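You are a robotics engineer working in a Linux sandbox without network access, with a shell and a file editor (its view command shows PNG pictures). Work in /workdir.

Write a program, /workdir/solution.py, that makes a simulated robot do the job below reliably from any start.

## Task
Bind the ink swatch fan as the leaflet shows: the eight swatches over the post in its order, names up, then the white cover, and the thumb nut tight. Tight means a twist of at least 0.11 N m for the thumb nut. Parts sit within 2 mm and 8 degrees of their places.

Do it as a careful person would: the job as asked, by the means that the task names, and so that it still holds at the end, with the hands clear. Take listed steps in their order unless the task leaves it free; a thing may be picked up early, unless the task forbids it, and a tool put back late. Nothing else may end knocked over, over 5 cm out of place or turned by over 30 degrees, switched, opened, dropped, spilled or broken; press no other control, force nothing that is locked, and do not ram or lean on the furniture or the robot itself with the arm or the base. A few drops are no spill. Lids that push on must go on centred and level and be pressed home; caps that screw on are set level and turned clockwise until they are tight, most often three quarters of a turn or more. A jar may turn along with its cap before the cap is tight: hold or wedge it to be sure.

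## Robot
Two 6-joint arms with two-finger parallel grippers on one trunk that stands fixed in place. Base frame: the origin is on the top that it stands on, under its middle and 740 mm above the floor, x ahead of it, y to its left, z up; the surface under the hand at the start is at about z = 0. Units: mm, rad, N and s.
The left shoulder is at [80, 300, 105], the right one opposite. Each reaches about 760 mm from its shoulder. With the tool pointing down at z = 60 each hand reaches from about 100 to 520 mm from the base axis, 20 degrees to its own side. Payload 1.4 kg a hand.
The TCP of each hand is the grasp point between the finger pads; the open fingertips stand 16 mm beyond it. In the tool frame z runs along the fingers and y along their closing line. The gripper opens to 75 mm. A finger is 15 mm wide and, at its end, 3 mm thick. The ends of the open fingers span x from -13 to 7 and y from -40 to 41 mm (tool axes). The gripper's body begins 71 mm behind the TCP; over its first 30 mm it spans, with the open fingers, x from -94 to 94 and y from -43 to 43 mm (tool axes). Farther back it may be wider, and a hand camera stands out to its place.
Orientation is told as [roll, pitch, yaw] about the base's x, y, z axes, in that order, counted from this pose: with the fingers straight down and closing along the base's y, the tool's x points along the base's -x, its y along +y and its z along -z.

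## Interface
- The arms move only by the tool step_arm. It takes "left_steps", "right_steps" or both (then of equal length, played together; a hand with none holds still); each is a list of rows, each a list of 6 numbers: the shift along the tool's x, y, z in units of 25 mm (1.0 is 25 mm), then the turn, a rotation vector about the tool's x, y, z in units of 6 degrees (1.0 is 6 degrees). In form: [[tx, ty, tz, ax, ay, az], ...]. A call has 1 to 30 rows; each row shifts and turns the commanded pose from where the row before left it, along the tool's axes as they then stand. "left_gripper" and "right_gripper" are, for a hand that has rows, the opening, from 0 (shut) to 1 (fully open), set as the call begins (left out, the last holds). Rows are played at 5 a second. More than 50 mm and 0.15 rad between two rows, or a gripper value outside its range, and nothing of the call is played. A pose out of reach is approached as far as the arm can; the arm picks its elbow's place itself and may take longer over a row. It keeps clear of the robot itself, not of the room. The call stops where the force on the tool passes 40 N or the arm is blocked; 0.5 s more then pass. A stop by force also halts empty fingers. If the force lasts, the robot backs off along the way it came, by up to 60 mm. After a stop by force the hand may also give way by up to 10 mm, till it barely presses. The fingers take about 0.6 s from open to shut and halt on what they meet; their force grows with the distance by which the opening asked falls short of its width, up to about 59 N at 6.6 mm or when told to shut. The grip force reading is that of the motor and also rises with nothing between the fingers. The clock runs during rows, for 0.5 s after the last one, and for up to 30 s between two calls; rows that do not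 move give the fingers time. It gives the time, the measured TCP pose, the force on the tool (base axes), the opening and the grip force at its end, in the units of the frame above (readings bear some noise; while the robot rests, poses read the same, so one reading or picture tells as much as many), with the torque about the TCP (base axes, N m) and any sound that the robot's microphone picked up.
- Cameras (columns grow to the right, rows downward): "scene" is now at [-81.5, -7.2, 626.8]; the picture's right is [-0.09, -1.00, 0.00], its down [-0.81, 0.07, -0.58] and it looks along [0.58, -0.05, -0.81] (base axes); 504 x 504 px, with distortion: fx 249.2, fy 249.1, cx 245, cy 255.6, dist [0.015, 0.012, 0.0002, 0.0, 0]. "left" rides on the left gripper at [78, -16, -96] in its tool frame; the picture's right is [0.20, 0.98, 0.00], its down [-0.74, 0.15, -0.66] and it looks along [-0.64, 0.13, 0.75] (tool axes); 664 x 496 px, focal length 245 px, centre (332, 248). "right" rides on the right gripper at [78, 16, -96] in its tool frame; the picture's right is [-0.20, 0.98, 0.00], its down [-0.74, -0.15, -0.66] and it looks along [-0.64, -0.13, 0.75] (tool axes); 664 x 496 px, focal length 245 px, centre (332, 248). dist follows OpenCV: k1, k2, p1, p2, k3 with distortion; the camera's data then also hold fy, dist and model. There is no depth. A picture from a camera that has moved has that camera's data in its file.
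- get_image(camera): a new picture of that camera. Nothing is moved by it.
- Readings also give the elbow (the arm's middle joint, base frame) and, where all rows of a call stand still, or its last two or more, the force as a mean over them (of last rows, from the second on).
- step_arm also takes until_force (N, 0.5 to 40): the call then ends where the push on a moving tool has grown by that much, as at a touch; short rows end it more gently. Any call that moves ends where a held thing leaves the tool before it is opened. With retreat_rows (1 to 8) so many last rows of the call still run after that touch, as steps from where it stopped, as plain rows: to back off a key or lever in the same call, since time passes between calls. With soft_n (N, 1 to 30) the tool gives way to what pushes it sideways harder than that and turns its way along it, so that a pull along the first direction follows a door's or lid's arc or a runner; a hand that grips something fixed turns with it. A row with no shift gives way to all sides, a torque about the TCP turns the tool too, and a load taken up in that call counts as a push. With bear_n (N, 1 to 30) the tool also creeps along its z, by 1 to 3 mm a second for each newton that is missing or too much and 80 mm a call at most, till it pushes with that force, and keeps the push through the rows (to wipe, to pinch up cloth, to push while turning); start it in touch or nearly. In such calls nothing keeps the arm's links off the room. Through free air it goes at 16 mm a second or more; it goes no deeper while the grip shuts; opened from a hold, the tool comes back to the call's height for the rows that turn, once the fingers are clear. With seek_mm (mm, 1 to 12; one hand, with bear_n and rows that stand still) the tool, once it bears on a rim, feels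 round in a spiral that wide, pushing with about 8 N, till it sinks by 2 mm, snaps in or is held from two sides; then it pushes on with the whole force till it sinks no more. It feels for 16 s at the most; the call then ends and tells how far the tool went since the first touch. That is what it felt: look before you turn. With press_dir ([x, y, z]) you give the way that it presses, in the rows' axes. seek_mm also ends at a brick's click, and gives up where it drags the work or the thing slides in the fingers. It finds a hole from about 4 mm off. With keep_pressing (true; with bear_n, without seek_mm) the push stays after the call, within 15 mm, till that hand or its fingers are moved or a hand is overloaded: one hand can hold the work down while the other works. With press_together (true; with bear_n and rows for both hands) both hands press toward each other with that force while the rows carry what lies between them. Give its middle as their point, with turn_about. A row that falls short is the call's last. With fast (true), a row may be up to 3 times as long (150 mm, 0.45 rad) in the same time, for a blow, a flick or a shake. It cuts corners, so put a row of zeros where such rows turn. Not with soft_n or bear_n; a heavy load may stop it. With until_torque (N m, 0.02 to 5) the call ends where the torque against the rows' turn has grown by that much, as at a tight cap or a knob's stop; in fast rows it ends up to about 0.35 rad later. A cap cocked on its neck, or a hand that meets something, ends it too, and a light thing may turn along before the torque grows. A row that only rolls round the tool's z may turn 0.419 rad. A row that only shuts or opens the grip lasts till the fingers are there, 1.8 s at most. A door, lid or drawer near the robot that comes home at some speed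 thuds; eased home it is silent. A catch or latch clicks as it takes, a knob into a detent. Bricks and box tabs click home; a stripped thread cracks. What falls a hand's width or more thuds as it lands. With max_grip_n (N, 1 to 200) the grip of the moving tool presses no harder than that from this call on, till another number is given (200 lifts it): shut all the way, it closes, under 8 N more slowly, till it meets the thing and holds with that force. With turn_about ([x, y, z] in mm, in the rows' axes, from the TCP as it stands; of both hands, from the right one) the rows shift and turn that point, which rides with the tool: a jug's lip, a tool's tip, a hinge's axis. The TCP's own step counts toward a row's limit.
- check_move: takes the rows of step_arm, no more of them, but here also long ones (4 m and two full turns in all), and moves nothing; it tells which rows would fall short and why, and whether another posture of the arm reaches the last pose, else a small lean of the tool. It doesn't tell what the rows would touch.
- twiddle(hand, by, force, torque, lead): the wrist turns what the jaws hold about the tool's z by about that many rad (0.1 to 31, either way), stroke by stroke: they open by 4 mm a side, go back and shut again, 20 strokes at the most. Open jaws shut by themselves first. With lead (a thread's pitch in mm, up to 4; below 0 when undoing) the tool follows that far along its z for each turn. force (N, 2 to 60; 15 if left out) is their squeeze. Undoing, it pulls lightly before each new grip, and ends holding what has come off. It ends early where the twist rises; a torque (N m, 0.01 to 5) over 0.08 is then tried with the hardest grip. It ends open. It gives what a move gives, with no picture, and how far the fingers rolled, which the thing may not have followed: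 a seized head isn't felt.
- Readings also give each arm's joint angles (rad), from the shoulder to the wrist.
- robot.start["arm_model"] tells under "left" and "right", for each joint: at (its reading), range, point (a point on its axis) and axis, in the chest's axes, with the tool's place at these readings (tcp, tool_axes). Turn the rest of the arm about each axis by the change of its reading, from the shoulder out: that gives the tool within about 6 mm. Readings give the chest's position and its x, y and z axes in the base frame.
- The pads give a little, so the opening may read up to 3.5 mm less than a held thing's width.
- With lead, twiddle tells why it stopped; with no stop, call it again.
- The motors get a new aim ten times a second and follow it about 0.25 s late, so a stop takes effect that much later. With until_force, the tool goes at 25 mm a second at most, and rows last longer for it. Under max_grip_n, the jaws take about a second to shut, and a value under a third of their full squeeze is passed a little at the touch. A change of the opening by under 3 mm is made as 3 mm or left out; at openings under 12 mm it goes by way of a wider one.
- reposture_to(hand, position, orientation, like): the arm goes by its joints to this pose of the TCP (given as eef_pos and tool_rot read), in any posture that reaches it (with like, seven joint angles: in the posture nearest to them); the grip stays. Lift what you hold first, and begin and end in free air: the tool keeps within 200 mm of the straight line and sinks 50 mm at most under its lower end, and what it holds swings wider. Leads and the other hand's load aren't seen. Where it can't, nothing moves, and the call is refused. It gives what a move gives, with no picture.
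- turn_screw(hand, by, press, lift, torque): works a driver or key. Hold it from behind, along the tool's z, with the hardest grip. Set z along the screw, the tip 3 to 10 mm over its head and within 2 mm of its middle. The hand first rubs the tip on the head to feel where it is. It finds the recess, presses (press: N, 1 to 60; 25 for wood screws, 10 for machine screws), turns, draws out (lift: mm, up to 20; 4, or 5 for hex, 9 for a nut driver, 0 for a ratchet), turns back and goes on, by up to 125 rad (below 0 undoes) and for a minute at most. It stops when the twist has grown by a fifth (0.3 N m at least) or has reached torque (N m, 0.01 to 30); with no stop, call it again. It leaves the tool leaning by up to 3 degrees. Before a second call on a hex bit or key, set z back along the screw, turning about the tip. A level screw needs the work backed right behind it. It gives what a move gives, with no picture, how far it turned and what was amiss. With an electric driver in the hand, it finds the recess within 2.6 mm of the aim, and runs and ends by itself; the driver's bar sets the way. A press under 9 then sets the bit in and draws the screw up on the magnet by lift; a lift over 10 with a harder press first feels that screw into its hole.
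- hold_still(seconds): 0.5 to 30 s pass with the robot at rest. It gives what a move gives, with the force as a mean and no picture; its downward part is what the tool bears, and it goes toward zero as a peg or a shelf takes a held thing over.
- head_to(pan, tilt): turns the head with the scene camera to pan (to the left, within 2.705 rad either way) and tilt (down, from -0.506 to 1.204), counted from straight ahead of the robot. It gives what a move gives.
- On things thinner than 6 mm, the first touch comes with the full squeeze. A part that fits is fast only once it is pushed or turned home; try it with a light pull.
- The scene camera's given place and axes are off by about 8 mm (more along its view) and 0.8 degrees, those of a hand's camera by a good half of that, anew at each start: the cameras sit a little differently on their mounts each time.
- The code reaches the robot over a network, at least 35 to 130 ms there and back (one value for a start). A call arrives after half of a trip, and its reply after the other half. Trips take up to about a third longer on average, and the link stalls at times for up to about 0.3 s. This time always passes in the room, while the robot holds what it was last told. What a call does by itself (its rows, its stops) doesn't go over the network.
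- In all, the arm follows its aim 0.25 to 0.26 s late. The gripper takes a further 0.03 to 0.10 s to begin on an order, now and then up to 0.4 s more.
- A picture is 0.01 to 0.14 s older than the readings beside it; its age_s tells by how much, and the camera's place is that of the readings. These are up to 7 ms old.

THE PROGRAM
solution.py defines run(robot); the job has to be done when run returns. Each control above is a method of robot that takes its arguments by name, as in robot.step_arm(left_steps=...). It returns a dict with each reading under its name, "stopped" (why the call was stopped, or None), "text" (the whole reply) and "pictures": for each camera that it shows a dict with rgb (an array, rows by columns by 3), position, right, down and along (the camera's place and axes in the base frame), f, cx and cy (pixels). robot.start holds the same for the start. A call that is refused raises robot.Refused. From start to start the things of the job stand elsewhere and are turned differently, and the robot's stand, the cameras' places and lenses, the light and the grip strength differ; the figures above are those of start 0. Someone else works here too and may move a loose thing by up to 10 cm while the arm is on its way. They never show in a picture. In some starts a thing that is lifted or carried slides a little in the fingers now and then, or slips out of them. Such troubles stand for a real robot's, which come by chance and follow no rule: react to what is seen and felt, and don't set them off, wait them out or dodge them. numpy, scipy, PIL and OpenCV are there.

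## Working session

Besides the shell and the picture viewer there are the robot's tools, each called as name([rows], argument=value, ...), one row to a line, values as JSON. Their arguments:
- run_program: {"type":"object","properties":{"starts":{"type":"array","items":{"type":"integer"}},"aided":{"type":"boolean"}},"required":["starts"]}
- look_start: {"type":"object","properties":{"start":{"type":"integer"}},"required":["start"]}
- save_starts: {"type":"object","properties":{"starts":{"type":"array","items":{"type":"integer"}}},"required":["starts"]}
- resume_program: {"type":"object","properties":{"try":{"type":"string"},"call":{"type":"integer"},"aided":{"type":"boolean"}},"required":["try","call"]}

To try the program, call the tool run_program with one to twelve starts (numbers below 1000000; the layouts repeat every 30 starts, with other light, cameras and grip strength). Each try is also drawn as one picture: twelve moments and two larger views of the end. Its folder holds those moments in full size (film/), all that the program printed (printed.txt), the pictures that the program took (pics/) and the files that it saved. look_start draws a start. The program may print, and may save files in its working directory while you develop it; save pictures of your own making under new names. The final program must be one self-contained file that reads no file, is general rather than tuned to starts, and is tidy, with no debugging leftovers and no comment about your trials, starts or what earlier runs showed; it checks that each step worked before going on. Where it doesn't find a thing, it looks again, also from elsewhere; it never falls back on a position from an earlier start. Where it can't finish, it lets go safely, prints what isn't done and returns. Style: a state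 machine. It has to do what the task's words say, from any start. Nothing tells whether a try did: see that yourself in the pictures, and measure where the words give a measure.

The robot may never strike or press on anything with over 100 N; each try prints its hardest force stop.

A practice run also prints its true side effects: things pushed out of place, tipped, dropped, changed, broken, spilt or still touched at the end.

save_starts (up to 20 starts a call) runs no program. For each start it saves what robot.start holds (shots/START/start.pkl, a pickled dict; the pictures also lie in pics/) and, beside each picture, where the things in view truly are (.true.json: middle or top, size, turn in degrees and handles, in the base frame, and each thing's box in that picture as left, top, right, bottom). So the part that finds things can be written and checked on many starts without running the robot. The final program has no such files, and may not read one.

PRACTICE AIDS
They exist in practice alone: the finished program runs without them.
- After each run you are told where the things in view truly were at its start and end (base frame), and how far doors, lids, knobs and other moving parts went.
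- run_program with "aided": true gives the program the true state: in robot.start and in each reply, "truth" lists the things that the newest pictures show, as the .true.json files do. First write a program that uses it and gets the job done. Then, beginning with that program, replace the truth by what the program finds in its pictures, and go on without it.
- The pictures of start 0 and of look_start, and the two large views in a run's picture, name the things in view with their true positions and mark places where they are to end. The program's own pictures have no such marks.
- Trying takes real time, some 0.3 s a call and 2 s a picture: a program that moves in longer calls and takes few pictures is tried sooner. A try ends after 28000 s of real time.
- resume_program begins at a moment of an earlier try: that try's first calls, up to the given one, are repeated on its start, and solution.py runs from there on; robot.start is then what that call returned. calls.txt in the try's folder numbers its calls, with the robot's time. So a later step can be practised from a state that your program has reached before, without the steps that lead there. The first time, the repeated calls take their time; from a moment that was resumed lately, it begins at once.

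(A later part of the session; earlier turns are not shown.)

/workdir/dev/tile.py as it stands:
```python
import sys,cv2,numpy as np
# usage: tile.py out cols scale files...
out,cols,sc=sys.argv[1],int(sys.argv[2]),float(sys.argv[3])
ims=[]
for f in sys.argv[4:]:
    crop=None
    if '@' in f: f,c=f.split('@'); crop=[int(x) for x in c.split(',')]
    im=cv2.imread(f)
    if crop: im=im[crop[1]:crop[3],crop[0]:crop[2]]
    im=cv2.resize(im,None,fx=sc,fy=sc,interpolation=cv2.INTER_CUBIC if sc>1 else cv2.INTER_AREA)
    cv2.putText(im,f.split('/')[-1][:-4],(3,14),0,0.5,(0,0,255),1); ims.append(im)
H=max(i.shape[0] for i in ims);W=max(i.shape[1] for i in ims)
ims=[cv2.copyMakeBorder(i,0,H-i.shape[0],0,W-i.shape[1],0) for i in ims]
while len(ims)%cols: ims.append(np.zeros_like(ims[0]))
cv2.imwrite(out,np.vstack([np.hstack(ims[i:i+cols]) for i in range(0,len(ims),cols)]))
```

run_program(starts=[150,151,155,158,159,161,162,164,165,166,167,178])

```text
start 150: the program ran to its end; ended at 862 s after 452 calls; force stops 0; side effects: none; picture: runs/041_start150/film.png
truly, at the start (base frame, mm): red swatch middle [252.0, 35.0, 20.0], turned 0.0 degrees; orange swatch middle [388.0, 35.0, 20.0], turned -180.0 degrees; yellow swatch middle [388.0, -285.0, 20.0], turned 0.0 degrees; green swatch middle [252.0, 175.0, 20.0], turned 0.0 degrees; blue swatch middle [252.0, -215.0, 20.0], turned -180.0 degrees; purple swatch middle [388.0, 175.0, 20.0], turned -180.0 degrees; brown swatch middle [388.0, -215.0, 20.0], turned 0.0 degrees; grey swatch middle [252.0, 105.0, 20.0], turned -180.0 degrees; fan front cover middle [388.0, 105.0, 21.0], turned 0.0 degrees; thumb nut middle [389.0, -337.0, 17.0], turned 173.0 degrees; fan back cover middle [320.0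, -90.0, 32.0], turned -90.0 degrees; beige project board middle [320.0, -90.0, 23.0], turned -90.0 degrees; green t-shirt middle [521.0, 598.0, 34.0], its own corners (two of the hem, then the upper outer ends) [[489.0, 587.0, 13.0], [515.0, 580.0, 5.0], [579.0, 512.0, 5.0], [494.0, 698.0, 6.0]], the middle of its top edge [565.0, 615.0, 6.0], 21% lying open; shirt basket middle [520.0, 600.0, 43.0], turned -90.0 degrees; leaflet middle [578.0, -1.0, 133.0], turned -91.0 degrees; folded red t-shirt middle [95.0, 605.0, 31.0], turned -89.0 degrees
truly, at the end (base frame, mm): red swatch middle [320.0, -90.0, 21.0], turned -91.0 degrees; orange swatch middle [320.0, -90.0, 23.0], turned -91.0 degrees; yellow swatch middle [320.0, -90.0, 25.0], turned -91.0 degrees; green swatch middle [320.0, -90.0, 27.0], turned -91.0 degrees; blue swatch middle [320.0, -90.0, 29.0], turned -91.0 degrees; purple swatch middle [319.0, -90.0, 31.0], turned -91.0 degrees; brown swatch middle [319.0, -90.0, 33.0], turned -90.0 degrees; grey swatch middle [319.0, -90.0, 35.0], turned -91.0 degrees; fan front cover middle [319.0, -90.0, 37.0], turned -90.0 degrees; thumb nut middle [320.0, -45.0, 45.0], turned 153.0 degrees; folded red t-shirt middle [95.0, 605.0, 31.0], turned -89.0 degrees; folded red t-shirt middle [105.0, 609.0, 10.0], turned -91.0 degrees; green t-shirt middle [521.0, 598.0, 34.0], its own corners (two of the hem, then the upper outer ends) [[489.0, 587.0, 13.0], [515.0, 580.0, 5.0], [579.0, 512.0, 5.0], [494.0, 698.0, 6.0]], the middle of its top edge [565.0, 615.0, 6.0], 21% lying open; shirt basket middle [520.0, 600.0, 43.0], turned -90.0 degrees; fan back cover middle [320.0, -90.0, 32.0], turned -90.0 degrees; beige project board middle [320.0, -90.0, 23.0],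 turned -90.0 degrees
thread: stopped in row 5 (left hand): the held thing left the tool; the commanded pose is now the measured one
The fan is bound and its nut is tight.

start 151: the program ran to its end; ended at 893 s after 472 calls; force stops 0; side effects: none; picture: runs/041_start151/film.png
truly, at the start (base frame, mm): red swatch middle [202.0, 85.0, 20.0], turned 0.0 degrees; orange swatch middle [338.0, 85.0, 20.0], turned -180.0 degrees; yellow swatch middle [338.0, -235.0, 20.0], turned 0.0 degrees; green swatch middle [202.0, 225.0, 20.0], turned 0.0 degrees; blue swatch middle [202.0, -165.0, 20.0], turned -180.0 degrees; purple swatch middle [338.0, 225.0, 20.0], turned -180.0 degrees; brown swatch middle [338.0, -165.0, 20.0], turned 0.0 degrees; grey swatch middle [202.0, 155.0, 20.0], turned -180.0 degrees; fan front cover middle [338.0, 155.0, 21.0], turned 0.0 degrees; thumb nut middle [315.0, -317.0, 17.0], turned -15.0 degrees; leaflet middle [522.0, -28.0, 133.0], turned -90.0 degrees; fan back cover middle [270.0, -40.0, 32.0], turned -90.0 degrees; beige project board middle [270.0, -40.0, 23.0], turned -90.0 degrees; green t-shirt middle [471.0, 648.0, 34.0], its own corners (two of the hem, then the upper outer ends) [[439.0, 637.0, 13.0], [465.0, 630.0, 5.0], [529.0, 562.0, 5.0], [444.0, 748.0, 6.0]], the middle of its top edge [515.0, 665.0, 6.0], 21% lying open; shirt basket middle [470.0, 650.0, 43.0], turned -90.0 degrees
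truly, at the end (base frame, mm): red swatch middle [271.0, -40.0, 21.0], turned -90.0 degrees; orange swatch middle [270.0, -40.0, 23.0], turned -90.0 degrees; green swatch middle [271.0, -40.0, 27.0], turned -90.0 degrees; blue swatch middle [270.0, -40.0, 29.0], turned -90.0 degrees; purple swatch middle [270.0, -40.0, 31.0], turned -90.0 degrees; brown swatch middle [271.0, -40.0, 33.0], turned -90.0 degrees; fan front cover middle [270.0, -40.0, 37.0], turned -90.0 degrees; thumb nut middle [270.0, 5.0, 45.0], turned -21.0 degrees; green t-shirt middle [471.0, 648.0, 34.0], its own corners (two of the hem, then the upper outer ends) [[439.0, 637.0, 13.0], [465.0, 630.0, 5.0], [529.0, 562.0, 5.0], [444.0, 748.0, 6.0]], the middle of its top edge [515.0, 665.0, 6.0], 21% lying open; shirt basket middle [470.0, 650.0, 43.0], turned -90.0 degrees; folded red t-shirt middle [45.0, 655.0, 31.0], turned -89.0 degrees; folded red t-shirt middle [55.0, 659.0, 10.0], turned -91.0 degrees; fan back cover middle [270.0, -40.0, 32.0], turned -90.0 degrees; beige project board middle [270.0, -40.0, 23.0], turned -90.0 degrees
thread: stopped in row 12 (left hand): the held thing left the tool; the commanded pose is now the measured one
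The fan is bound and its nut is tight.

start 155: the program ran to its end; ended at 773 s after 422 calls; force stops 0; side effects: none; picture: runs/041_start155/film.png
truly, at the start (base frame, mm): red swatch middle [202.0, 185.0, 20.0], turned 0.0 degrees; orange swatch middle [338.0, 185.0, 20.0], turned -180.0 degrees; yellow swatch middle [338.0, -135.0, 20.0], turned 0.0 degrees; green swatch middle [202.0, 325.0, 20.0], turned 0.0 degrees; blue swatch middle [202.0, -65.0, 20.0], turned -180.0 degrees; purple swatch middle [338.0, 325.0, 20.0], turned -180.0 degrees; brown swatch middle [338.0, -65.0, 20.0], turned 0.0 degrees; grey swatch middle [202.0, 255.0, 20.0], turned -180.0 degrees; fan front cover middle [338.0, 255.0, 21.0], turned 0.0 degrees; thumb nut middle [238.0, -202.0, 17.0], turned -1.0 degrees; leaflet middle [530.0, 60.0, 133.0], turned -90.0 degrees; fan back cover middle [270.0, 60.0, 32.0], turned -90.0 degrees; beige project board middle [270.0, 60.0, 23.0], turned -90.0 degrees
truly, at the end (base frame, mm): red swatch middle [269.0, 61.0, 21.0], turned -91.0 degrees; yellow swatch middle [269.0, 61.0, 25.0], turned -91.0 degrees; fan front cover middle [269.0, 61.0, 37.0], turned -90.0 degrees; thumb nut middle [270.0, 105.0, 45.0], turned 161.0 degrees; green t-shirt middle [471.0, 748.0, 34.0], its own corners (two of the hem, then the upper outer ends) [[439.0, 737.0, 13.0], [465.0, 730.0, 5.0], [529.0, 662.0, 5.0], [444.0, 848.0, 6.0]], the middle of its top edge [515.0, 765.0, 6.0], 21% lying open; shirt basket middle [470.0, 750.0, 43.0], turned -90.0 degrees; beige project board middle [270.0, 60.0, 23.0], turned -90.0 degrees; folded red t-shirt middle [45.0, 755.0, 31.0], turned -89.0 degrees; folded red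 t-shirt middle [55.0, 759.0, 10.0], turned -91.0 degrees
The fan is bound and its nut is tight.

start 158: the program ran to its end; ended at 816 s after 426 calls; force stops 0; side effects: none; picture: runs/041_start158/film.png
truly, at the start (base frame, mm): red swatch middle [202.0, 135.0, 20.0], turned 0.0 degrees; orange swatch middle [338.0, 135.0, 20.0], turned -180.0 degrees; yellow swatch middle [338.0, -185.0, 20.0], turned 0.0 degrees; green swatch middle [202.0, 275.0, 20.0], turned 0.0 degrees; blue swatch middle [202.0, -115.0, 20.0], turned -180.0 degrees; purple swatch middle [338.0, 275.0, 20.0], turned -180.0 degrees; brown swatch middle [338.0, -115.0, 20.0], turned 0.0 degrees; grey swatch middle [202.0, 205.0, 20.0], turned -180.0 degrees; fan front cover middle [338.0, 205.0, 21.0], turned 0.0 degrees; thumb nut middle [384.0, -261.0, 17.0], turned -170.0 degrees; leaflet middle [529.0, 21.0, 133.0], turned -89.0 degrees; fan back cover middle [270.0, 10.0, 32.0], turned -90.0 degrees; beige project board middle [270.0, 10.0, 23.0], turned -90.0 degrees; green t-shirt middle [471.0, 698.0, 34.0], its own corners (two of the hem, then the upper outer ends) [[439.0, 687.0, 13.0], [465.0, 680.0, 5.0], [529.0, 612.0, 5.0], [444.0, 798.0, 6.0]], the middle of its top edge [515.0, 715.0, 6.0], 21% lying open; shirt basket middle [470.0, 700.0, 43.0], turned -90.0 degrees
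truly, at the end (base frame, mm): red swatch middle [270.0, 10.0, 21.0], turned -90.0 degrees; yellow swatch middle [270.0, 10.0, 25.0], turned -91.0 degrees; green swatch middle [270.0, 10.0, 27.0], turned -91.0 degrees; blue swatch middle [270.0, 10.0, 29.0], turned -91.0 degrees; purple swatch middle [270.0, 11.0, 31.0], turned -90.0 degrees; brown swatch middle [270.0, 11.0, 33.0], turned -91.0 degrees; grey swatch middle [270.0, 11.0, 35.0], turned -91.0 degrees; fan front cover middle [270.0, 11.0, 37.0], turned -91.0 degrees; thumb nut middle [270.0, 55.0, 45.0], turned 106.0 degrees; green t-shirt middle [471.0, 698.0, 34.0], its own corners (two of the hem, then the upper outer ends) [[439.0, 687.0, 13.0], [465.0, 680.0, 5.0], [529.0, 612.0, 5.0], [444.0, 798.0, 6.0]], the middle of its top edge [515.0, 715.0, 6.0], 21% lying open; shirt basket middle [470.0, 700.0, 43.0], turned -90.0 degrees; folded red t-shirt middle [45.0, 705.0, 31.0], turned -89.0 degrees; folded red t-shirt middle [55.0, 709.0, 10.0], turned -91.0 degrees
The fan is bound and its nut is tight.

start 159: the program ran to its end; ended at 1010 s after 558 calls; force stops 0; side effects: none; picture: runs/041_start159/film.png
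truly, at the start (base frame, mm): red swatch middle [252.0, 85.0, 20.0], turned 0.0 degrees; orange swatch middle [388.0, 85.0, 20.0], turned -180.0 degrees; yellow swatch middle [388.0, -235.0, 20.0], turned 0.0 degrees; green swatch middle [252.0, 225.0, 20.0], turned 0.0 degrees; blue swatch middle [252.0, -165.0, 20.0], turned -180.0 degrees; purple swatch middle [388.0, 225.0, 20.0], turned -180.0 degrees; brown swatch middle [388.0, -165.0, 20.0], turned 0.0 degrees; grey swatch middle [252.0, 155.0, 20.0], turned -180.0 degrees; fan front cover middle [388.0, 155.0, 21.0], turned 0.0 degrees; thumb nut middle [255.0, -83.0, 17.0], turned 175.0 degrees; fan back cover middle [320.0, -40.0, 32.0], turned -90.0 degrees; beige project board middle [320.0, -40.0, 23.0], turned -90.0 degrees; leaflet middle [585.0, -38.0, 133.0], turned -91.0 degrees; green t-shirt middle [521.0, 648.0, 34.0], its own corners (two of the hem, then the upper outer ends) [[489.0, 637.0, 13.0], [515.0, 630.0, 5.0], [579.0, 562.0, 5.0], [494.0, 748.0, 6.0]], the middle of its top edge [565.0, 665.0, 6.0], 21% lying open; shirt basket middle [520.0, 650.0, 43.0], turned -90.0 degrees
truly, at the end (base frame, mm): fan front cover middle [321.0, -40.0, 39.0], turned -92.0 degrees; thumb nut middle [322.0, 5.0, 48.0], turned 53.0 degrees; folded red t-shirt middle [95.0, 655.0, 31.0], turned -89.0 degrees; folded red t-shirt middle [105.0, 659.0, 10.0], turned -91.0 degrees; green t-shirt middle [521.0, 648.0, 34.0], its own corners (two of the hem, then the upper outer ends) [[489.0, 637.0, 13.0], [515.0, 630.0, 5.0], [579.0, 562.0, 5.0], [494.0, 748.0, 6.0]], the middle of its top edge [565.0, 665.0, 6.0], 21% lying open; shirt basket middle [520.0, 650.0, 43.0], turned -90.0 degrees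; fan back cover middle [321.0, -40.0, 34.0], turned -93.0 degrees; beige project board middle [320.0, -40.0, 23.0], turned -90.0 degrees
Not done: the nut is on the post, but not known to be tight.

start 161: the program ran to its end; ended at 823 s after 425 calls; force stops 0; side effects: none; picture: runs/041_start161/film.png
truly, at the start (base frame, mm): red swatch middle [202.0, 35.0, 20.0], turned 0.0 degrees; orange swatch middle [338.0, 35.0, 20.0], turned -180.0 degrees; yellow swatch middle [338.0, -285.0, 20.0], turned 0.0 degrees; green swatch middle [202.0, 175.0, 20.0], turned 0.0 degrees; blue swatch middle [202.0, -215.0, 20.0], turned -180.0 degrees; purple swatch middle [338.0, 175.0, 20.0], turned -180.0 degrees; brown swatch middle [338.0, -215.0, 20.0], turned 0.0 degrees; grey swatch middle [202.0, 105.0, 20.0], turned -180.0 degrees; fan front cover middle [338.0, 105.0, 21.0], turned 0.0 degrees; thumb nut middle [378.0, -371.0, 17.0], turned -152.0 degrees; leaflet middle [528.0, -78.0, 133.0], turned -90.0 degrees; fan back cover middle [270.0, -90.0, 32.0], turned -90.0 degrees; beige project board middle [270.0, -90.0, 23.0], turned -90.0 degrees; green t-shirt middle [471.0, 598.0, 34.0], its own corners (two of the hem, then the upper outer ends) [[439.0, 587.0, 13.0], [465.0, 580.0, 5.0], [529.0, 512.0, 5.0], [444.0, 698.0, 6.0]], the middle of its top edge [515.0, 615.0, 6.0], 21% lying open; shirt basket middle [470.0, 600.0, 43.0], turned -90.0 degrees
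truly, at the end (base frame, mm): red swatch middle [269.0, -90.0, 21.0], turned -91.0 degrees; orange swatch middle [270.0, -90.0, 23.0], turned -90.0 degrees; green swatch middle [269.0, -89.0, 27.0], turned -91.0 degrees; blue swatch middle [269.0, -89.0, 29.0], turned -91.0 degrees; purple swatch middle [269.0, -89.0, 31.0], turned -91.0 degrees; brown swatch middle [270.0, -90.0, 33.0], turned -90.0 degrees; grey swatch middle [269.0, -90.0, 35.0], turned -91.0 degrees; fan front cover middle [269.0, -90.0, 37.0], turned -91.0 degrees; thumb nut middle [270.0, -45.0, 45.0], turned 107.0 degrees; green t-shirt middle [471.0, 598.0, 34.0], its own corners (two of the hem, then the upper outer ends) [[439.0, 587.0, 13.0], [465.0, 580.0, 5.0], [529.0, 512.0, 5.0], [444.0, 698.0, 6.0]], the middle of its top edge [515.0, 615.0, 6.0], 21% lying open; shirt basket middle [470.0, 600.0, 43.0], turned -90.0 degrees; folded red t-shirt middle [45.0, 605.0, 31.0], turned -89.0 degrees; fan back cover middle [270.0, -90.0, 32.0], turned -90.0 degrees; folded red t-shirt middle [55.0, 609.0, 10.0], turned -91.0 degrees; beige project board middle [270.0, -90.0, 23.0], turned -90.0 degrees
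The fan is bound and its nut is tight.

start 162: the program ran to its end; ended at 888 s after 461 calls; force stops 0; side effects: none; picture: runs/041_start162/film.png
truly, at the start (base frame, mm): red swatch middle [252.0, 85.0, 20.0], turned 0.0 degrees; orange swatch middle [388.0, 85.0, 20.0], turned -180.0 degrees; yellow swatch middle [388.0, -235.0, 20.0], turned 0.0 degrees; green swatch middle [252.0, 225.0, 20.0], turned 0.0 degrees; blue swatch middle [252.0, -165.0, 20.0], turned -180.0 degrees; purple swatch middle [388.0, 225.0, 20.0], turned -180.0 degrees; brown swatch middle [388.0, -165.0, 20.0], turned 0.0 degrees; grey swatch middle [252.0, 155.0, 20.0], turned -180.0 degrees; fan front cover middle [388.0, 155.0, 21.0], turned 0.0 degrees; thumb nut middle [380.0, -295.0, 17.0], turned 5.0 degrees; fan back cover middle [320.0, -40.0, 32.0], turned -90.0 degrees; beige project board middle [320.0, -40.0, 23.0], turned -90.0 degrees; leaflet middle [582.0, -24.0, 133.0], turned -89.0 degrees; green t-shirt middle [521.0, 648.0, 34.0], its own corners (two of the hem, then the upper outer ends) [[489.0, 637.0, 13.0], [515.0, 630.0, 5.0], [579.0, 562.0, 5.0], [494.0, 748.0, 6.0]], the middle of its top edge [565.0, 665.0, 6.0], 21% lying open; shirt basket middle [520.0, 650.0, 43.0], turned -90.0 degrees
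truly, at the end (base frame, mm): red swatch middle [320.0, -40.0, 21.0], turned -90.0 degrees; orange swatch middle [320.0, -40.0, 23.0], turned -90.0 degrees; yellow swatch middle [320.0, -40.0, 25.0], turned -90.0 degrees; green swatch middle [321.0, -40.0, 27.0], turned -90.0 degrees; brown swatch middle [320.0, -40.0, 33.0], turned -90.0 degrees; grey swatch middle [320.0, -40.0, 35.0], turned -90.0 degrees; fan front cover middle [321.0, -39.0, 37.0], turned -90.0 degrees; thumb nut middle [320.0, 5.0, 45.0], turned 161.0 degrees; folded red t-shirt middle [95.0, 655.0, 31.0], turned -89.0 degrees; folded red t-shirt middle [105.0, 659.0, 10.0], turned -91.0 degrees; green t-shirt middle [521.0, 648.0, 34.0], its own corners (two of the hem, then the upper outer ends) [[489.0, 637.0, 13.0], [515.0, 630.0, 5.0], [579.0, 562.0, 5.0], [494.0, 748.0, 6.0]], the middle of its top edge [565.0, 665.0, 6.0], 21% lying open; shirt basket middle [520.0, 650.0, 43.0], turned -90.0 degrees
pick: the right hand fell short of its pose
pick: the right hand fell short of its pose
The fan is bound and its nut is tight.

start 164: the program ran to its end; ended at 904 s after 468 calls; force stops 0; side effects: none; picture: runs/041_start164/film.png
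truly, at the start (base frame, mm): red swatch middle [252.0, 185.0, 20.0], turned 0.0 degrees; orange swatch middle [388.0, 185.0, 20.0], turned -180.0 degrees; yellow swatch middle [388.0, -135.0, 20.0], turned 0.0 degrees; green swatch middle [252.0, 325.0, 20.0], turned 0.0 degrees; blue swatch middle [252.0, -65.0, 20.0], turned -180.0 degrees; purple swatch middle [388.0, 325.0, 20.0], turned -180.0 degrees; brown swatch middle [388.0, -65.0, 20.0], turned 0.0 degrees; grey swatch middle [252.0, 255.0, 20.0], turned -180.0 degrees; fan front cover middle [388.0, 255.0, 21.0], turned 0.0 degrees; thumb nut middle [352.0, -199.0, 17.0], turned 142.0 degrees; fan back cover middle [320.0, 60.0, 32.0], turned -90.0 degrees; beige project board middle [320.0, 60.0, 23.0], turned -90.0 degrees; leaflet middle [573.0, 69.0, 133.0], turned -90.0 degrees
truly, at the end (base frame, mm): red swatch middle [320.0, 60.0, 21.0], turned -90.0 degrees; green swatch middle [320.0, 60.0, 27.0], turned -91.0 degrees; purple swatch middle [320.0, 60.0, 31.0], turned -90.0 degrees; fan front cover middle [320.0, 61.0, 37.0], turned -90.0 degrees; thumb nut middle [320.0, 105.0, 45.0], turned -45.0 degrees; folded red t-shirt middle [95.0, 755.0, 31.0], turned -89.0 degrees; beige project board middle [320.0, 60.0, 23.0], turned -90.0 degrees; folded red t-shirt middle [105.0, 759.0, 10.0], turned -91.0 degrees; green t-shirt middle [521.0, 748.0, 34.0], its own corners (two of the hem, then the upper outer ends) [[489.0, 737.0, 13.0], [515.0, 730.0, 5.0], [579.0, 662.0, 5.0], [494.0, 848.0, 6.0]], the middle of its top edge [565.0, 765.0, 6.0], 21% lying open; shirt basket middle [520.0, 750.0, 43.0], turned -90.0 degrees
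lay_out: stopped in row 26 (left hand): the held thing left the tool; the commanded pose is now the measured one
turn_over: stopped in row 24 (left hand): the held thing left the tool; the commanded pose is now the measured one
thread: stopped in row 5 (left hand): the held thing left the tool; the commanded pose is now the measured one
lay_out: stopped in row 5 (left hand): the held thing left the tool; the commanded pose is now the measured one
The fan is bound and its nut is tight.

start 165: the program ran to its end; ended at 851 s after 437 calls; force stops 0; side effects: none; picture: runs/041_start165/film.png
truly, at the start (base frame, mm): red swatch middle [252.0, 185.0, 20.0], turned 0.0 degrees; orange swatch middle [388.0, 185.0, 20.0], turned 180.0 degrees; yellow swatch middle [388.0, -135.0, 20.0], turned 0.0 degrees; green swatch middle [252.0, 325.0, 20.0], turned 0.0 degrees; blue swatch middle [252.0, -65.0, 20.0], turned 180.0 degrees; purple swatch middle [388.0, 325.0, 20.0], turned 180.0 degrees; brown swatch middle [388.0, -65.0, 20.0], turned 0.0 degrees; grey swatch middle [252.0, 255.0, 20.0], turned 180.0 degrees; fan front cover middle [388.0, 255.0, 21.0], turned 0.0 degrees; thumb nut middle [468.0, -182.0, 11.0], turned -52.0 degrees; fan back cover middle [320.0, 60.0, 32.0], turned -90.0 degrees; beige project board middle [320.0, 60.0, 23.0], turned -90.0 degrees; leaflet middle [580.0, 60.0, 133.0], turned -90.0 degrees
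truly, at the end (base frame, mm): red swatch middle [319.0, 61.0, 21.0], turned -90.0 degrees; yellow swatch middle [319.0, 61.0, 25.0], turned -90.0 degrees; blue swatch middle [320.0, 61.0, 29.0], turned -90.0 degrees; grey swatch middle [320.0, 61.0, 35.0], turned -90.0 degrees; fan front cover middle [320.0, 61.0, 37.0], turned -90.0 degrees; thumb nut middle [320.0, 105.0, 45.0], turned 115.0 degrees; folded red t-shirt middle [95.0, 755.0, 31.0], turned -89.0 degrees; folded red t-shirt middle [105.0, 759.0, 10.0], turned -91.0 degrees; beige project board middle [320.0, 60.0, 23.0], turned -90.0 degrees; green t-shirt middle [521.0, 748.0, 34.0], its own corners (two of the hem, then the upper outer ends) [[489.0, 737.0, 13.0], [515.0, 730.0, 5.0], [579.0, 662.0, 5.0], [494.0, 848.0, 6.0]], the middle of its top edge [565.0, 765.0, 6.0], 21% lying open; shirt basket middle [520.0, 750.0, 43.0], turned -90.0 degrees
lower: the purple part isn't as it was in the fingers
The fan is bound and its nut is tight.

start 166: the program ran to its end; ended at 768 s after 401 calls; force stops 0; side effects: none; picture: runs/041_start166/film.png
truly, at the start (base frame, mm): red swatch middle [302.0, 235.0, 20.0], turned 0.0 degrees; orange swatch middle [438.0, 235.0, 20.0], turned -180.0 degrees; yellow swatch middle [438.0, -85.0, 20.0], turned 0.0 degrees; green swatch middle [302.0, 375.0, 20.0], turned 0.0 degrees; blue swatch middle [302.0, -15.0, 20.0], turned -180.0 degrees; purple swatch middle [438.0, 375.0, 20.0], turned -180.0 degrees; brown swatch middle [438.0, -15.0, 20.0], turned 0.0 degrees; grey swatch middle [302.0, 305.0, 20.0], turned -180.0 degrees; fan front cover middle [438.0, 305.0, 21.0], turned 0.0 degrees; thumb nut middle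 [349.0, -176.0, 17.0], turned -17.0 degrees; fan back cover middle [370.0, 110.0, 32.0], turned -90.0 degrees; beige project board middle [370.0, 110.0, 23.0], turned -90.0 degrees; leaflet middle [633.0, 79.0, 133.0], turned -92.0 degrees
truly, at the end (base frame, mm): red swatch middle [370.0, 110.0, 21.0], turned -90.0 degrees; yellow swatch middle [370.0, 110.0, 25.0], turned -91.0 degrees; purple swatch middle [370.0, 110.0, 31.0], turned -91.0 degrees; grey swatch middle [370.0, 110.0, 35.0], turned -91.0 degrees; fan front cover middle [370.0, 110.0, 37.0], turned -91.0 degrees; thumb nut middle [370.0, 155.0, 45.0], turned 153.0 degrees; fan back cover middle [370.0, 110.0, 32.0], turned -90.0 degrees; beige project board middle [370.0, 110.0, 23.0], turned -90.0 degrees; folded red t-shirt middle [145.0, 805.0, 31.0], turned -89.0 degrees
The fan is bound and its nut is tight.

start 167: the program ran to its end; ended at 813 s after 417 calls; force stops 0; side effects: none; picture: runs/041_start167/film.png
truly, at the start (base frame, mm): red swatch middle [252.0, 35.0, 20.0], turned 0.0 degrees; orange swatch middle [388.0, 35.0, 20.0], turned -180.0 degrees; yellow swatch middle [388.0, -285.0, 20.0], turned 0.0 degrees; green swatch middle [252.0, 175.0, 20.0], turned 0.0 degrees; blue swatch middle [252.0, -215.0, 20.0], turned -180.0 degrees; purple swatch middle [388.0, 175.0, 20.0], turned -180.0 degrees; brown swatch middle [388.0, -215.0, 20.0], turned 0.0 degrees; grey swatch middle [252.0, 105.0, 20.0], turned -180.0 degrees; fan front cover middle [388.0, 105.0, 21.0], turned 0.0 degrees; thumb nut middle [374.0, -369.0, 17.0], turned 136.0 degrees; fan back cover middle [320.0, -90.0, 32.0], turned -90.0 degrees; beige project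 board middle [320.0, -90.0, 23.0], turned -90.0 degrees; leaflet middle [583.0, -116.0, 133.0], turned -91.0 degrees; green t-shirt middle [521.0, 598.0, 34.0], its own corners (two of the hem, then the upper outer ends) [[489.0, 587.0, 13.0], [515.0, 580.0, 5.0], [579.0, 512.0, 5.0], [494.0, 698.0, 6.0]], the middle of its top edge [565.0, 615.0, 6.0], 21% lying open; shirt basket middle [520.0, 600.0, 43.0], turned -90.0 degrees; folded red t-shirt middle [95.0, 605.0, 31.0], turned -89.0 degrees
truly, at the end (base frame, mm): red swatch middle [319.0, -91.0, 21.0], turned -90.0 degrees; orange swatch middle [320.0, -91.0, 23.0], turned -90.0 degrees; yellow swatch middle [320.0, -91.0, 25.0], turned -90.0 degrees; green swatch middle [320.0, -91.0, 27.0], turned -90.0 degrees; blue swatch middle [320.0, -91.0, 29.0], turned -90.0 degrees; purple swatch middle [320.0, -91.0, 31.0], turned -90.0 degrees; brown swatch middle [320.0, -91.0, 33.0], turned -90.0 degrees; grey swatch middle [320.0, -91.0, 35.0], turned -90.0 degrees; fan front cover middle [320.0, -91.0, 37.0], turned -90.0 degrees; thumb nut middle [320.0, -45.0, 45.0], turned 140.0 degrees; folded red t-shirt middle [95.0, 605.0, 31.0], turned -89.0 degrees; folded red t-shirt middle [105.0, 609.0, 10.0], turned -91.0 degrees; green t-shirt middle [521.0, 598.0, 34.0], its own corners (two of the hem, then the upper outer ends) [[489.0, 587.0, 13.0], [515.0, 580.0, 5.0], [579.0, 512.0, 5.0], [494.0, 698.0, 6.0]], the middle of its top edge [565.0, 615.0, 6.0], 21% lying open; shirt basket middle [520.0, 600.0, 43.0], turned -90.0 degrees; fan back cover middle [320.0, -90.0, 32.0], turned -90.0 degrees; beige project board middle [320.0, -90.0, 23.0], turned -90.0 degrees
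The fan is bound and its nut is tight.

start 178: the program ran to its end; ended at 825 s after 428 calls; force stops 0; side effects: none; picture: runs/041_start178/film.png
truly, at the start (base frame, mm): red swatch middle [302.0, 185.0, 20.0], turned 0.0 degrees; orange swatch middle [438.0, 185.0, 20.0], turned -180.0 degrees; yellow swatch middle [438.0, -135.0, 20.0], turned 0.0 degrees; green swatch middle [302.0, 325.0, 20.0], turned 0.0 degrees; blue swatch middle [302.0, -65.0, 20.0], turned -180.0 degrees; purple swatch middle [438.0, 325.0, 20.0], turned -180.0 degrees; brown swatch middle [438.0, -65.0, 20.0], turned 0.0 degrees; grey swatch middle [302.0, 255.0, 20.0], turned -180.0 degrees; fan front cover middle [438.0, 255.0, 21.0], turned 0.0 degrees; thumb nut middle [303.0, 42.0, 17.0], turned 31.0 degrees; fan back cover middle [370.0, 60.0, 32.0], turned -90.0 degrees; beige project board middle [370.0, 60.0, 23.0], turned -90.0 degrees; leaflet middle [630.0, 68.0, 133.0], turned -92.0 degrees
truly, at the end (base frame, mm): red swatch middle [369.0, 60.0, 21.0], turned -91.0 degrees; orange swatch middle [370.0, 60.0, 23.0], turned -90.0 degrees; green swatch middle [370.0, 60.0, 27.0], turned -90.0 degrees; brown swatch middle [370.0, 60.0, 33.0], turned -91.0 degrees; fan front cover middle [370.0, 61.0, 37.0], turned -90.0 degrees; thumb nut middle [370.0, 105.0, 45.0], turned -63.0 degrees; folded red t-shirt middle [145.0, 755.0, 31.0], turned -89.0 degrees; folded red t-shirt middle [155.0, 759.0, 10.0], turned -91.0 degrees; beige project board middle [370.0, 60.0, 23.0], turned -90.0 degrees
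thread: stopped in row 5 (left hand): the held thing left the tool; the commanded pose is now the measured one
lay_out: stopped in row 30 (left hand): the held thing left the tool; the commanded pose is now the measured one
thread: stopped in row 5 (left hand): the held thing left the tool; the commanded pose is now the measured one
The fan is bound and its nut is tight.
```

View /workdir/runs/041_start159/film.png

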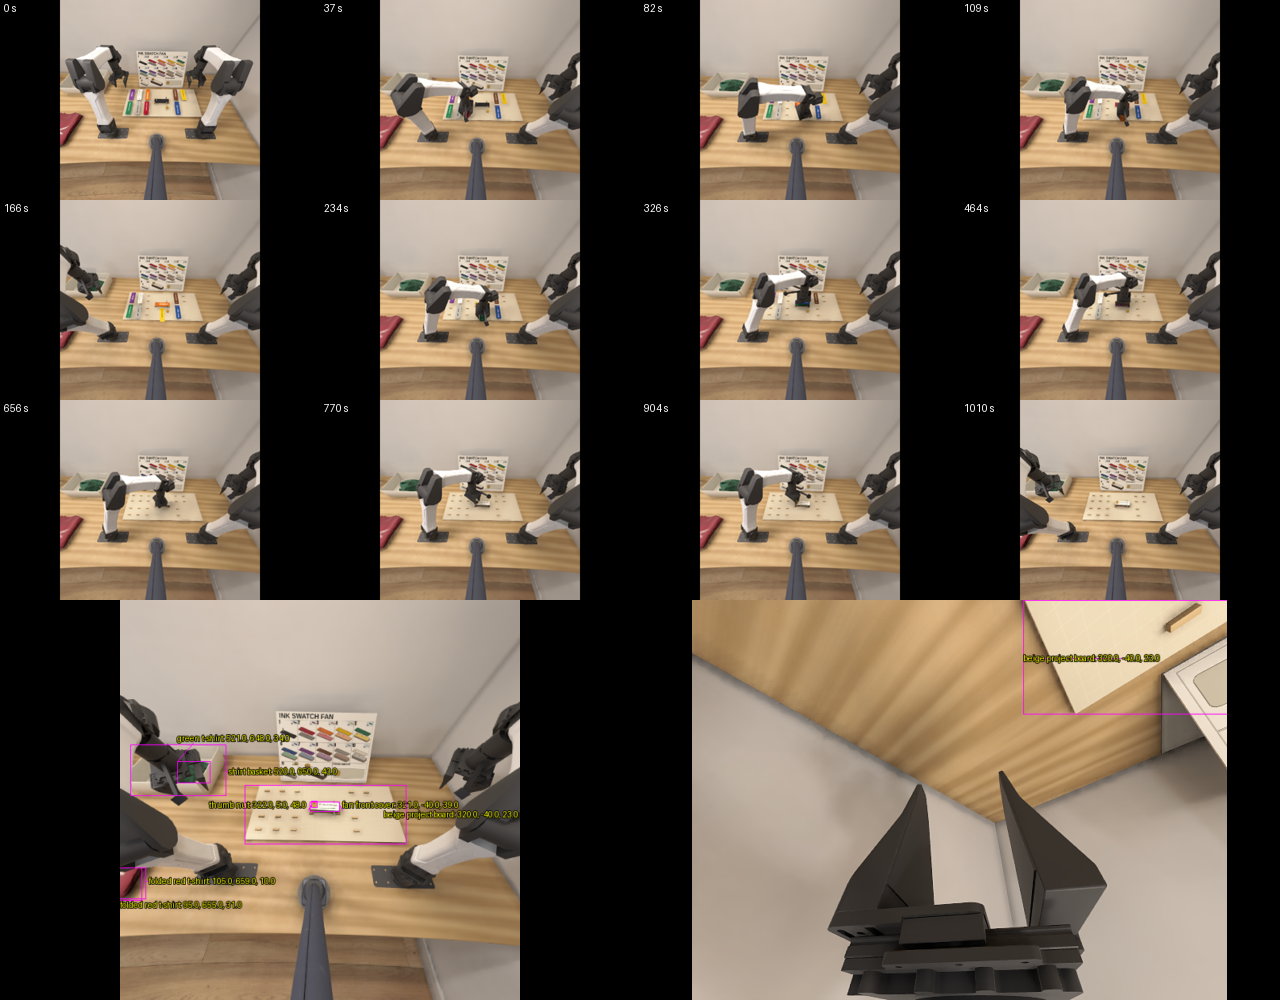

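```bash
cd /workdir; ls runs/041_start159 runs/041_start159/pics | head -30; ls runs/041_start159/pics | tail -50 | tr '\n' ' '; sed -n 300,560p runs/041_start159/calls.txt | cut -c1-200 | head -150
```

```text
runs/041_start159:
calls.txt
film
film.png
pics
printed.txt
solution.py

runs/041_start159/pics:
000_left.json
000_left.png
000_right.json
000_right.png
000_scene.json
000_scene.png
004_scene.json
004_scene.png
007_right.json
007_right.png
009_right.json
009_right.png
012_left.json
012_left.png
016_left.json
016_left.png
019_left.json
019_left.png
021_left.json
021_left.png
026_left.json
432_left.json 432_left.png 442_left.json 442_left.png 453_left.json 453_left.png 463_left.json 463_left.png 474_left.json 474_left.png 484_left.json 484_left.png 493_left.json 493_left.png 502_left.json 502_left.png 508_left.json 508_left.png 514_left.json 514_left.png 520_left.json 520_left.png 526_left.json 526_left.png 532_left.json 532_left.png 539_left.json 539_left.png 545_left.json 545_left.png 552_left.json 552_left.png 559_left.json 559_left.png 565_left.json 565_left.png 572_left.json 572_left.png 578_left.json 578_left.png 584_left.json 584_left.png 590_left.json 590_left.png 596_left.json 596_left.png 602_left.json 602_left.png 608_left.json 608_left.png 300 559.9 s step_arm
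301 561.2 s step_arm
302 561.3 s get_image
303 566.9 s step_arm
304 567.0 s get_image
305 569.9 s step_arm
306 572.0 s step_arm
307 574.2 s step_arm
308 577.4 s step_arm
309 577.5 s get_image
310 578.8 s step_arm
311 578.8 s get_image
312 580.9 s step_arm
313 581.9 s step_arm
314 582.0 s get_image
315 589.6 s step_arm
316 589.6 s get_image
317 591.7 s step_arm
318 591.8 s get_image
319 593.0 s step_arm
320 595.4 s step_arm
321 596.8 s step_arm
322 596.9 s get_image
323 602.3 s step_arm
324 602.4 s get_image
325 604.6 s step_arm
326 607.6 s step_arm
327 607.6 s get_image
328 609.2 s step_arm
329 611.0 s step_arm
330 612.5 s step_arm
331 614.1 s step_arm
332 615.3 s step_arm
333 621.9 s step_arm
334 623.9 s step_arm
335 624.0 s get_image
336 626.2 s step_arm
337 628.0 s step_arm
338 629.8 s step_arm
339 631.6 s step_arm
340 633.4 s step_arm
341 635.2 s step_arm
342 636.4 s step_arm
343 643.0 s step_arm
344 645.0 s step_arm
345 645.1 s get_image
346 647.3 s step_arm
347 649.1 s step_arm
348 650.9 s step_arm
349 652.7 s step_arm
350 654.5 s step_arm
351 656.3 s step_arm
352 657.5 s step_arm
353 664.1 s step_arm
354 666.1 s step_arm
355 666.2 s get_image
356 668.9 s step_arm
357 670.7 s step_arm
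358 672.5 s step_arm
359 674.3 s step_arm
360 676.1 s step_arm
361 677.9 s step_arm
362 679.0 s step_arm
363 685.7 s step_arm
364 687.6 s step_arm
365 687.7 s get_image
366 690.0 s step_arm
367 691.8 s step_arm
368 693.6 s step_arm
369 695.4 s step_arm
370 697.2 s step_arm
371 699.0 s step_arm
372 700.3 s step_arm
373 706.9 s step_arm
374 708.9 s step_arm
375 709.0 s get_image
376 711.2 s step_arm
377 713.0 s step_arm
378 714.8 s step_arm
379 716.6 s step_arm
380 718.4 s step_arm
381 720.2 s step_arm
382 721.4 s step_arm
383 728.0 s step_arm
384 730.0 s step_arm
385 730.0 s get_image
386 732.3 s step_arm
387 734.1 s step_arm
388 735.9 s step_arm
389 737.7 s step_arm
390 739.5 s step_arm
391 741.2 s step_arm
392 742.4 s step_arm
393 749.0 s step_arm
394 751.0 s step_arm
395 751.1 s get_image
396 753.6 s step_arm
397 755.4 s step_arm
398 757.2 s step_arm
399 759.0 s step_arm
400 760.8 s step_arm
401 762.5 s step_arm
402 763.7 s step_arm
403 770.4 s step_arm
404 772.4 s step_arm
405 772.5 s get_image
406 775.1 s step_arm
407 776.9 s step_arm
408 778.7 s step_arm
409 780.5 s step_arm
410 782.3 s step_arm
411 784.1 s step_arm
412 785.3 s step_arm
413 791.9 s step_arm
414 793.9 s step_arm
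415 794.0 s get_image
416 796.5 s step_arm
417 798.4 s step_arm
418 800.2 s step_arm
419 802.0 s step_arm
420 803.8 s step_arm
421 805.6 s step_arm
422 806.8 s step_arm
423 813.4 s step_arm
424 815.4 s step_arm
425 815.5 s get_image
426 817.9 s step_arm
427 819.7 s step_arm
428 821.6 s step_arm
429 823.4 s step_arm
430 825.2 s step_arm
431 827.0 s step_arm
432 828.2 s step_arm
433 834.8 s step_arm
434 836.8 s step_arm
435 836.8 s get_image
436 839.3 s step_arm
437 840.3 s step_arm
438 841.3 s step_arm
439 842.3 s step_arm
440 843.9 s step_arm
441 845.3 s step_arm
442 847.7 s step_arm
443 849.6 s step_arm
444 849.7 s get_image
445 852.1 s step_arm
446 853.1 s step_arm
447 854.1 s step_arm
448 855.7 s step_arm
449 856.9 s step_arm
```

```bash
cd /workdir; ls runs/041_start159/pics/*.png | tail -34 | xargs -n1 basename | tr '\n' ' '; sed -n 424,558p runs/041_start159/calls.txt | awk '{printf "%s:%s%s ", $1,$2,($4=="get_image"?"*":"")}'; P=runs/041_start159/pics; python3 dev/tile.py view/t.png 4 1.6 $(for n in 432 453 474 484 493 502 508 514 526 545 578 608; do echo $P/${n}_left.png@220,60,470,300; done)
```

```text
361_left.png 365_left.png 367_left.png 370_left.png 379_left.png 389_left.png 400_left.png 410_left.png 421_left.png 432_left.png 442_left.png 453_left.png 463_left.png 474_left.png 484_left.png 493_left.png 502_left.png 508_left.png 514_left.png 520_left.png 526_left.png 532_left.png 539_left.png 545_left.png 552_left.png 559_left.png 565_left.png 572_left.png 578_left.png 584_left.png 590_left.png 596_left.png 602_left.png 608_left.png 424:815.4 425:815.5* 426:817.9 427:819.7 428:821.6 429:823.4 430:825.2 431:827.0 432:828.2 433:834.8 434:836.8 435:836.8* 436:839.3 437:840.3 438:841.3 439:842.3 440:843.9 441:845.3 442:847.7 443:849.6 444:849.7* 445:852.1 446:853.1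 447:854.1 448:855.7 449:856.9 450:858.9 451:860.8 452:860.9* 453:863.3 454:864.5 455:866.6 456:867.8 457:869.7 458:869.8* 459:872.2 460:873.2 461:874.4 462:875.8 463:877.8 464:877.8* 465:880.3 466:881.3 467:882.4 468:883.6 469:885.6 470:885.7* 471:888.3 472:889.3 473:890.5 474:891.7 475:893.7 476:893.7* 477:896.1 478:897.1 479:898.3 480:899.5 481:901.5 482:901.6* 483:904.0 484:905.0 485:906.2 486:907.4 487:909.4 488:909.5* 489:911.9 490:912.9 491:914.5 492:915.8 493:917.8 494:917.9* 495:920.3 496:921.3 497:922.3 498:923.5 499:925.0 500:927.0 501:927.1* 502:929.5 503:930.5 504:932.0 505:933.2 506:934.8 507:936.8 508:936.9* 509:939.3 510:940.3 511:941.5 512:942.7 513:944.7 514:944.7* 515:947.2 516:948.1 517:950.2 518:951.5 519:953.5 520:953.5* 521:956.0 522:957.0 523:958.2 524:959.4 525:961.4 526:961.5* 527:963.9 528:965.2 529:967.2 530:968.4 531:970.4 532:970.5* 533:972.9 534:974.1 535:975.3 536:976.5 537:978.4 538:978.5* 539:981.0 540:982.0 541:983.6 542:984.8 543:986.8 544:986.8* 545:989.3 546:990.3 547:991.4 548:992.6 549:994.6 550:994.7* 551:997.3 552:998.3 553:999.5 554:1000.7 555:1002.7 556:1002.7* 557:1004.4 558:1009.8 
```

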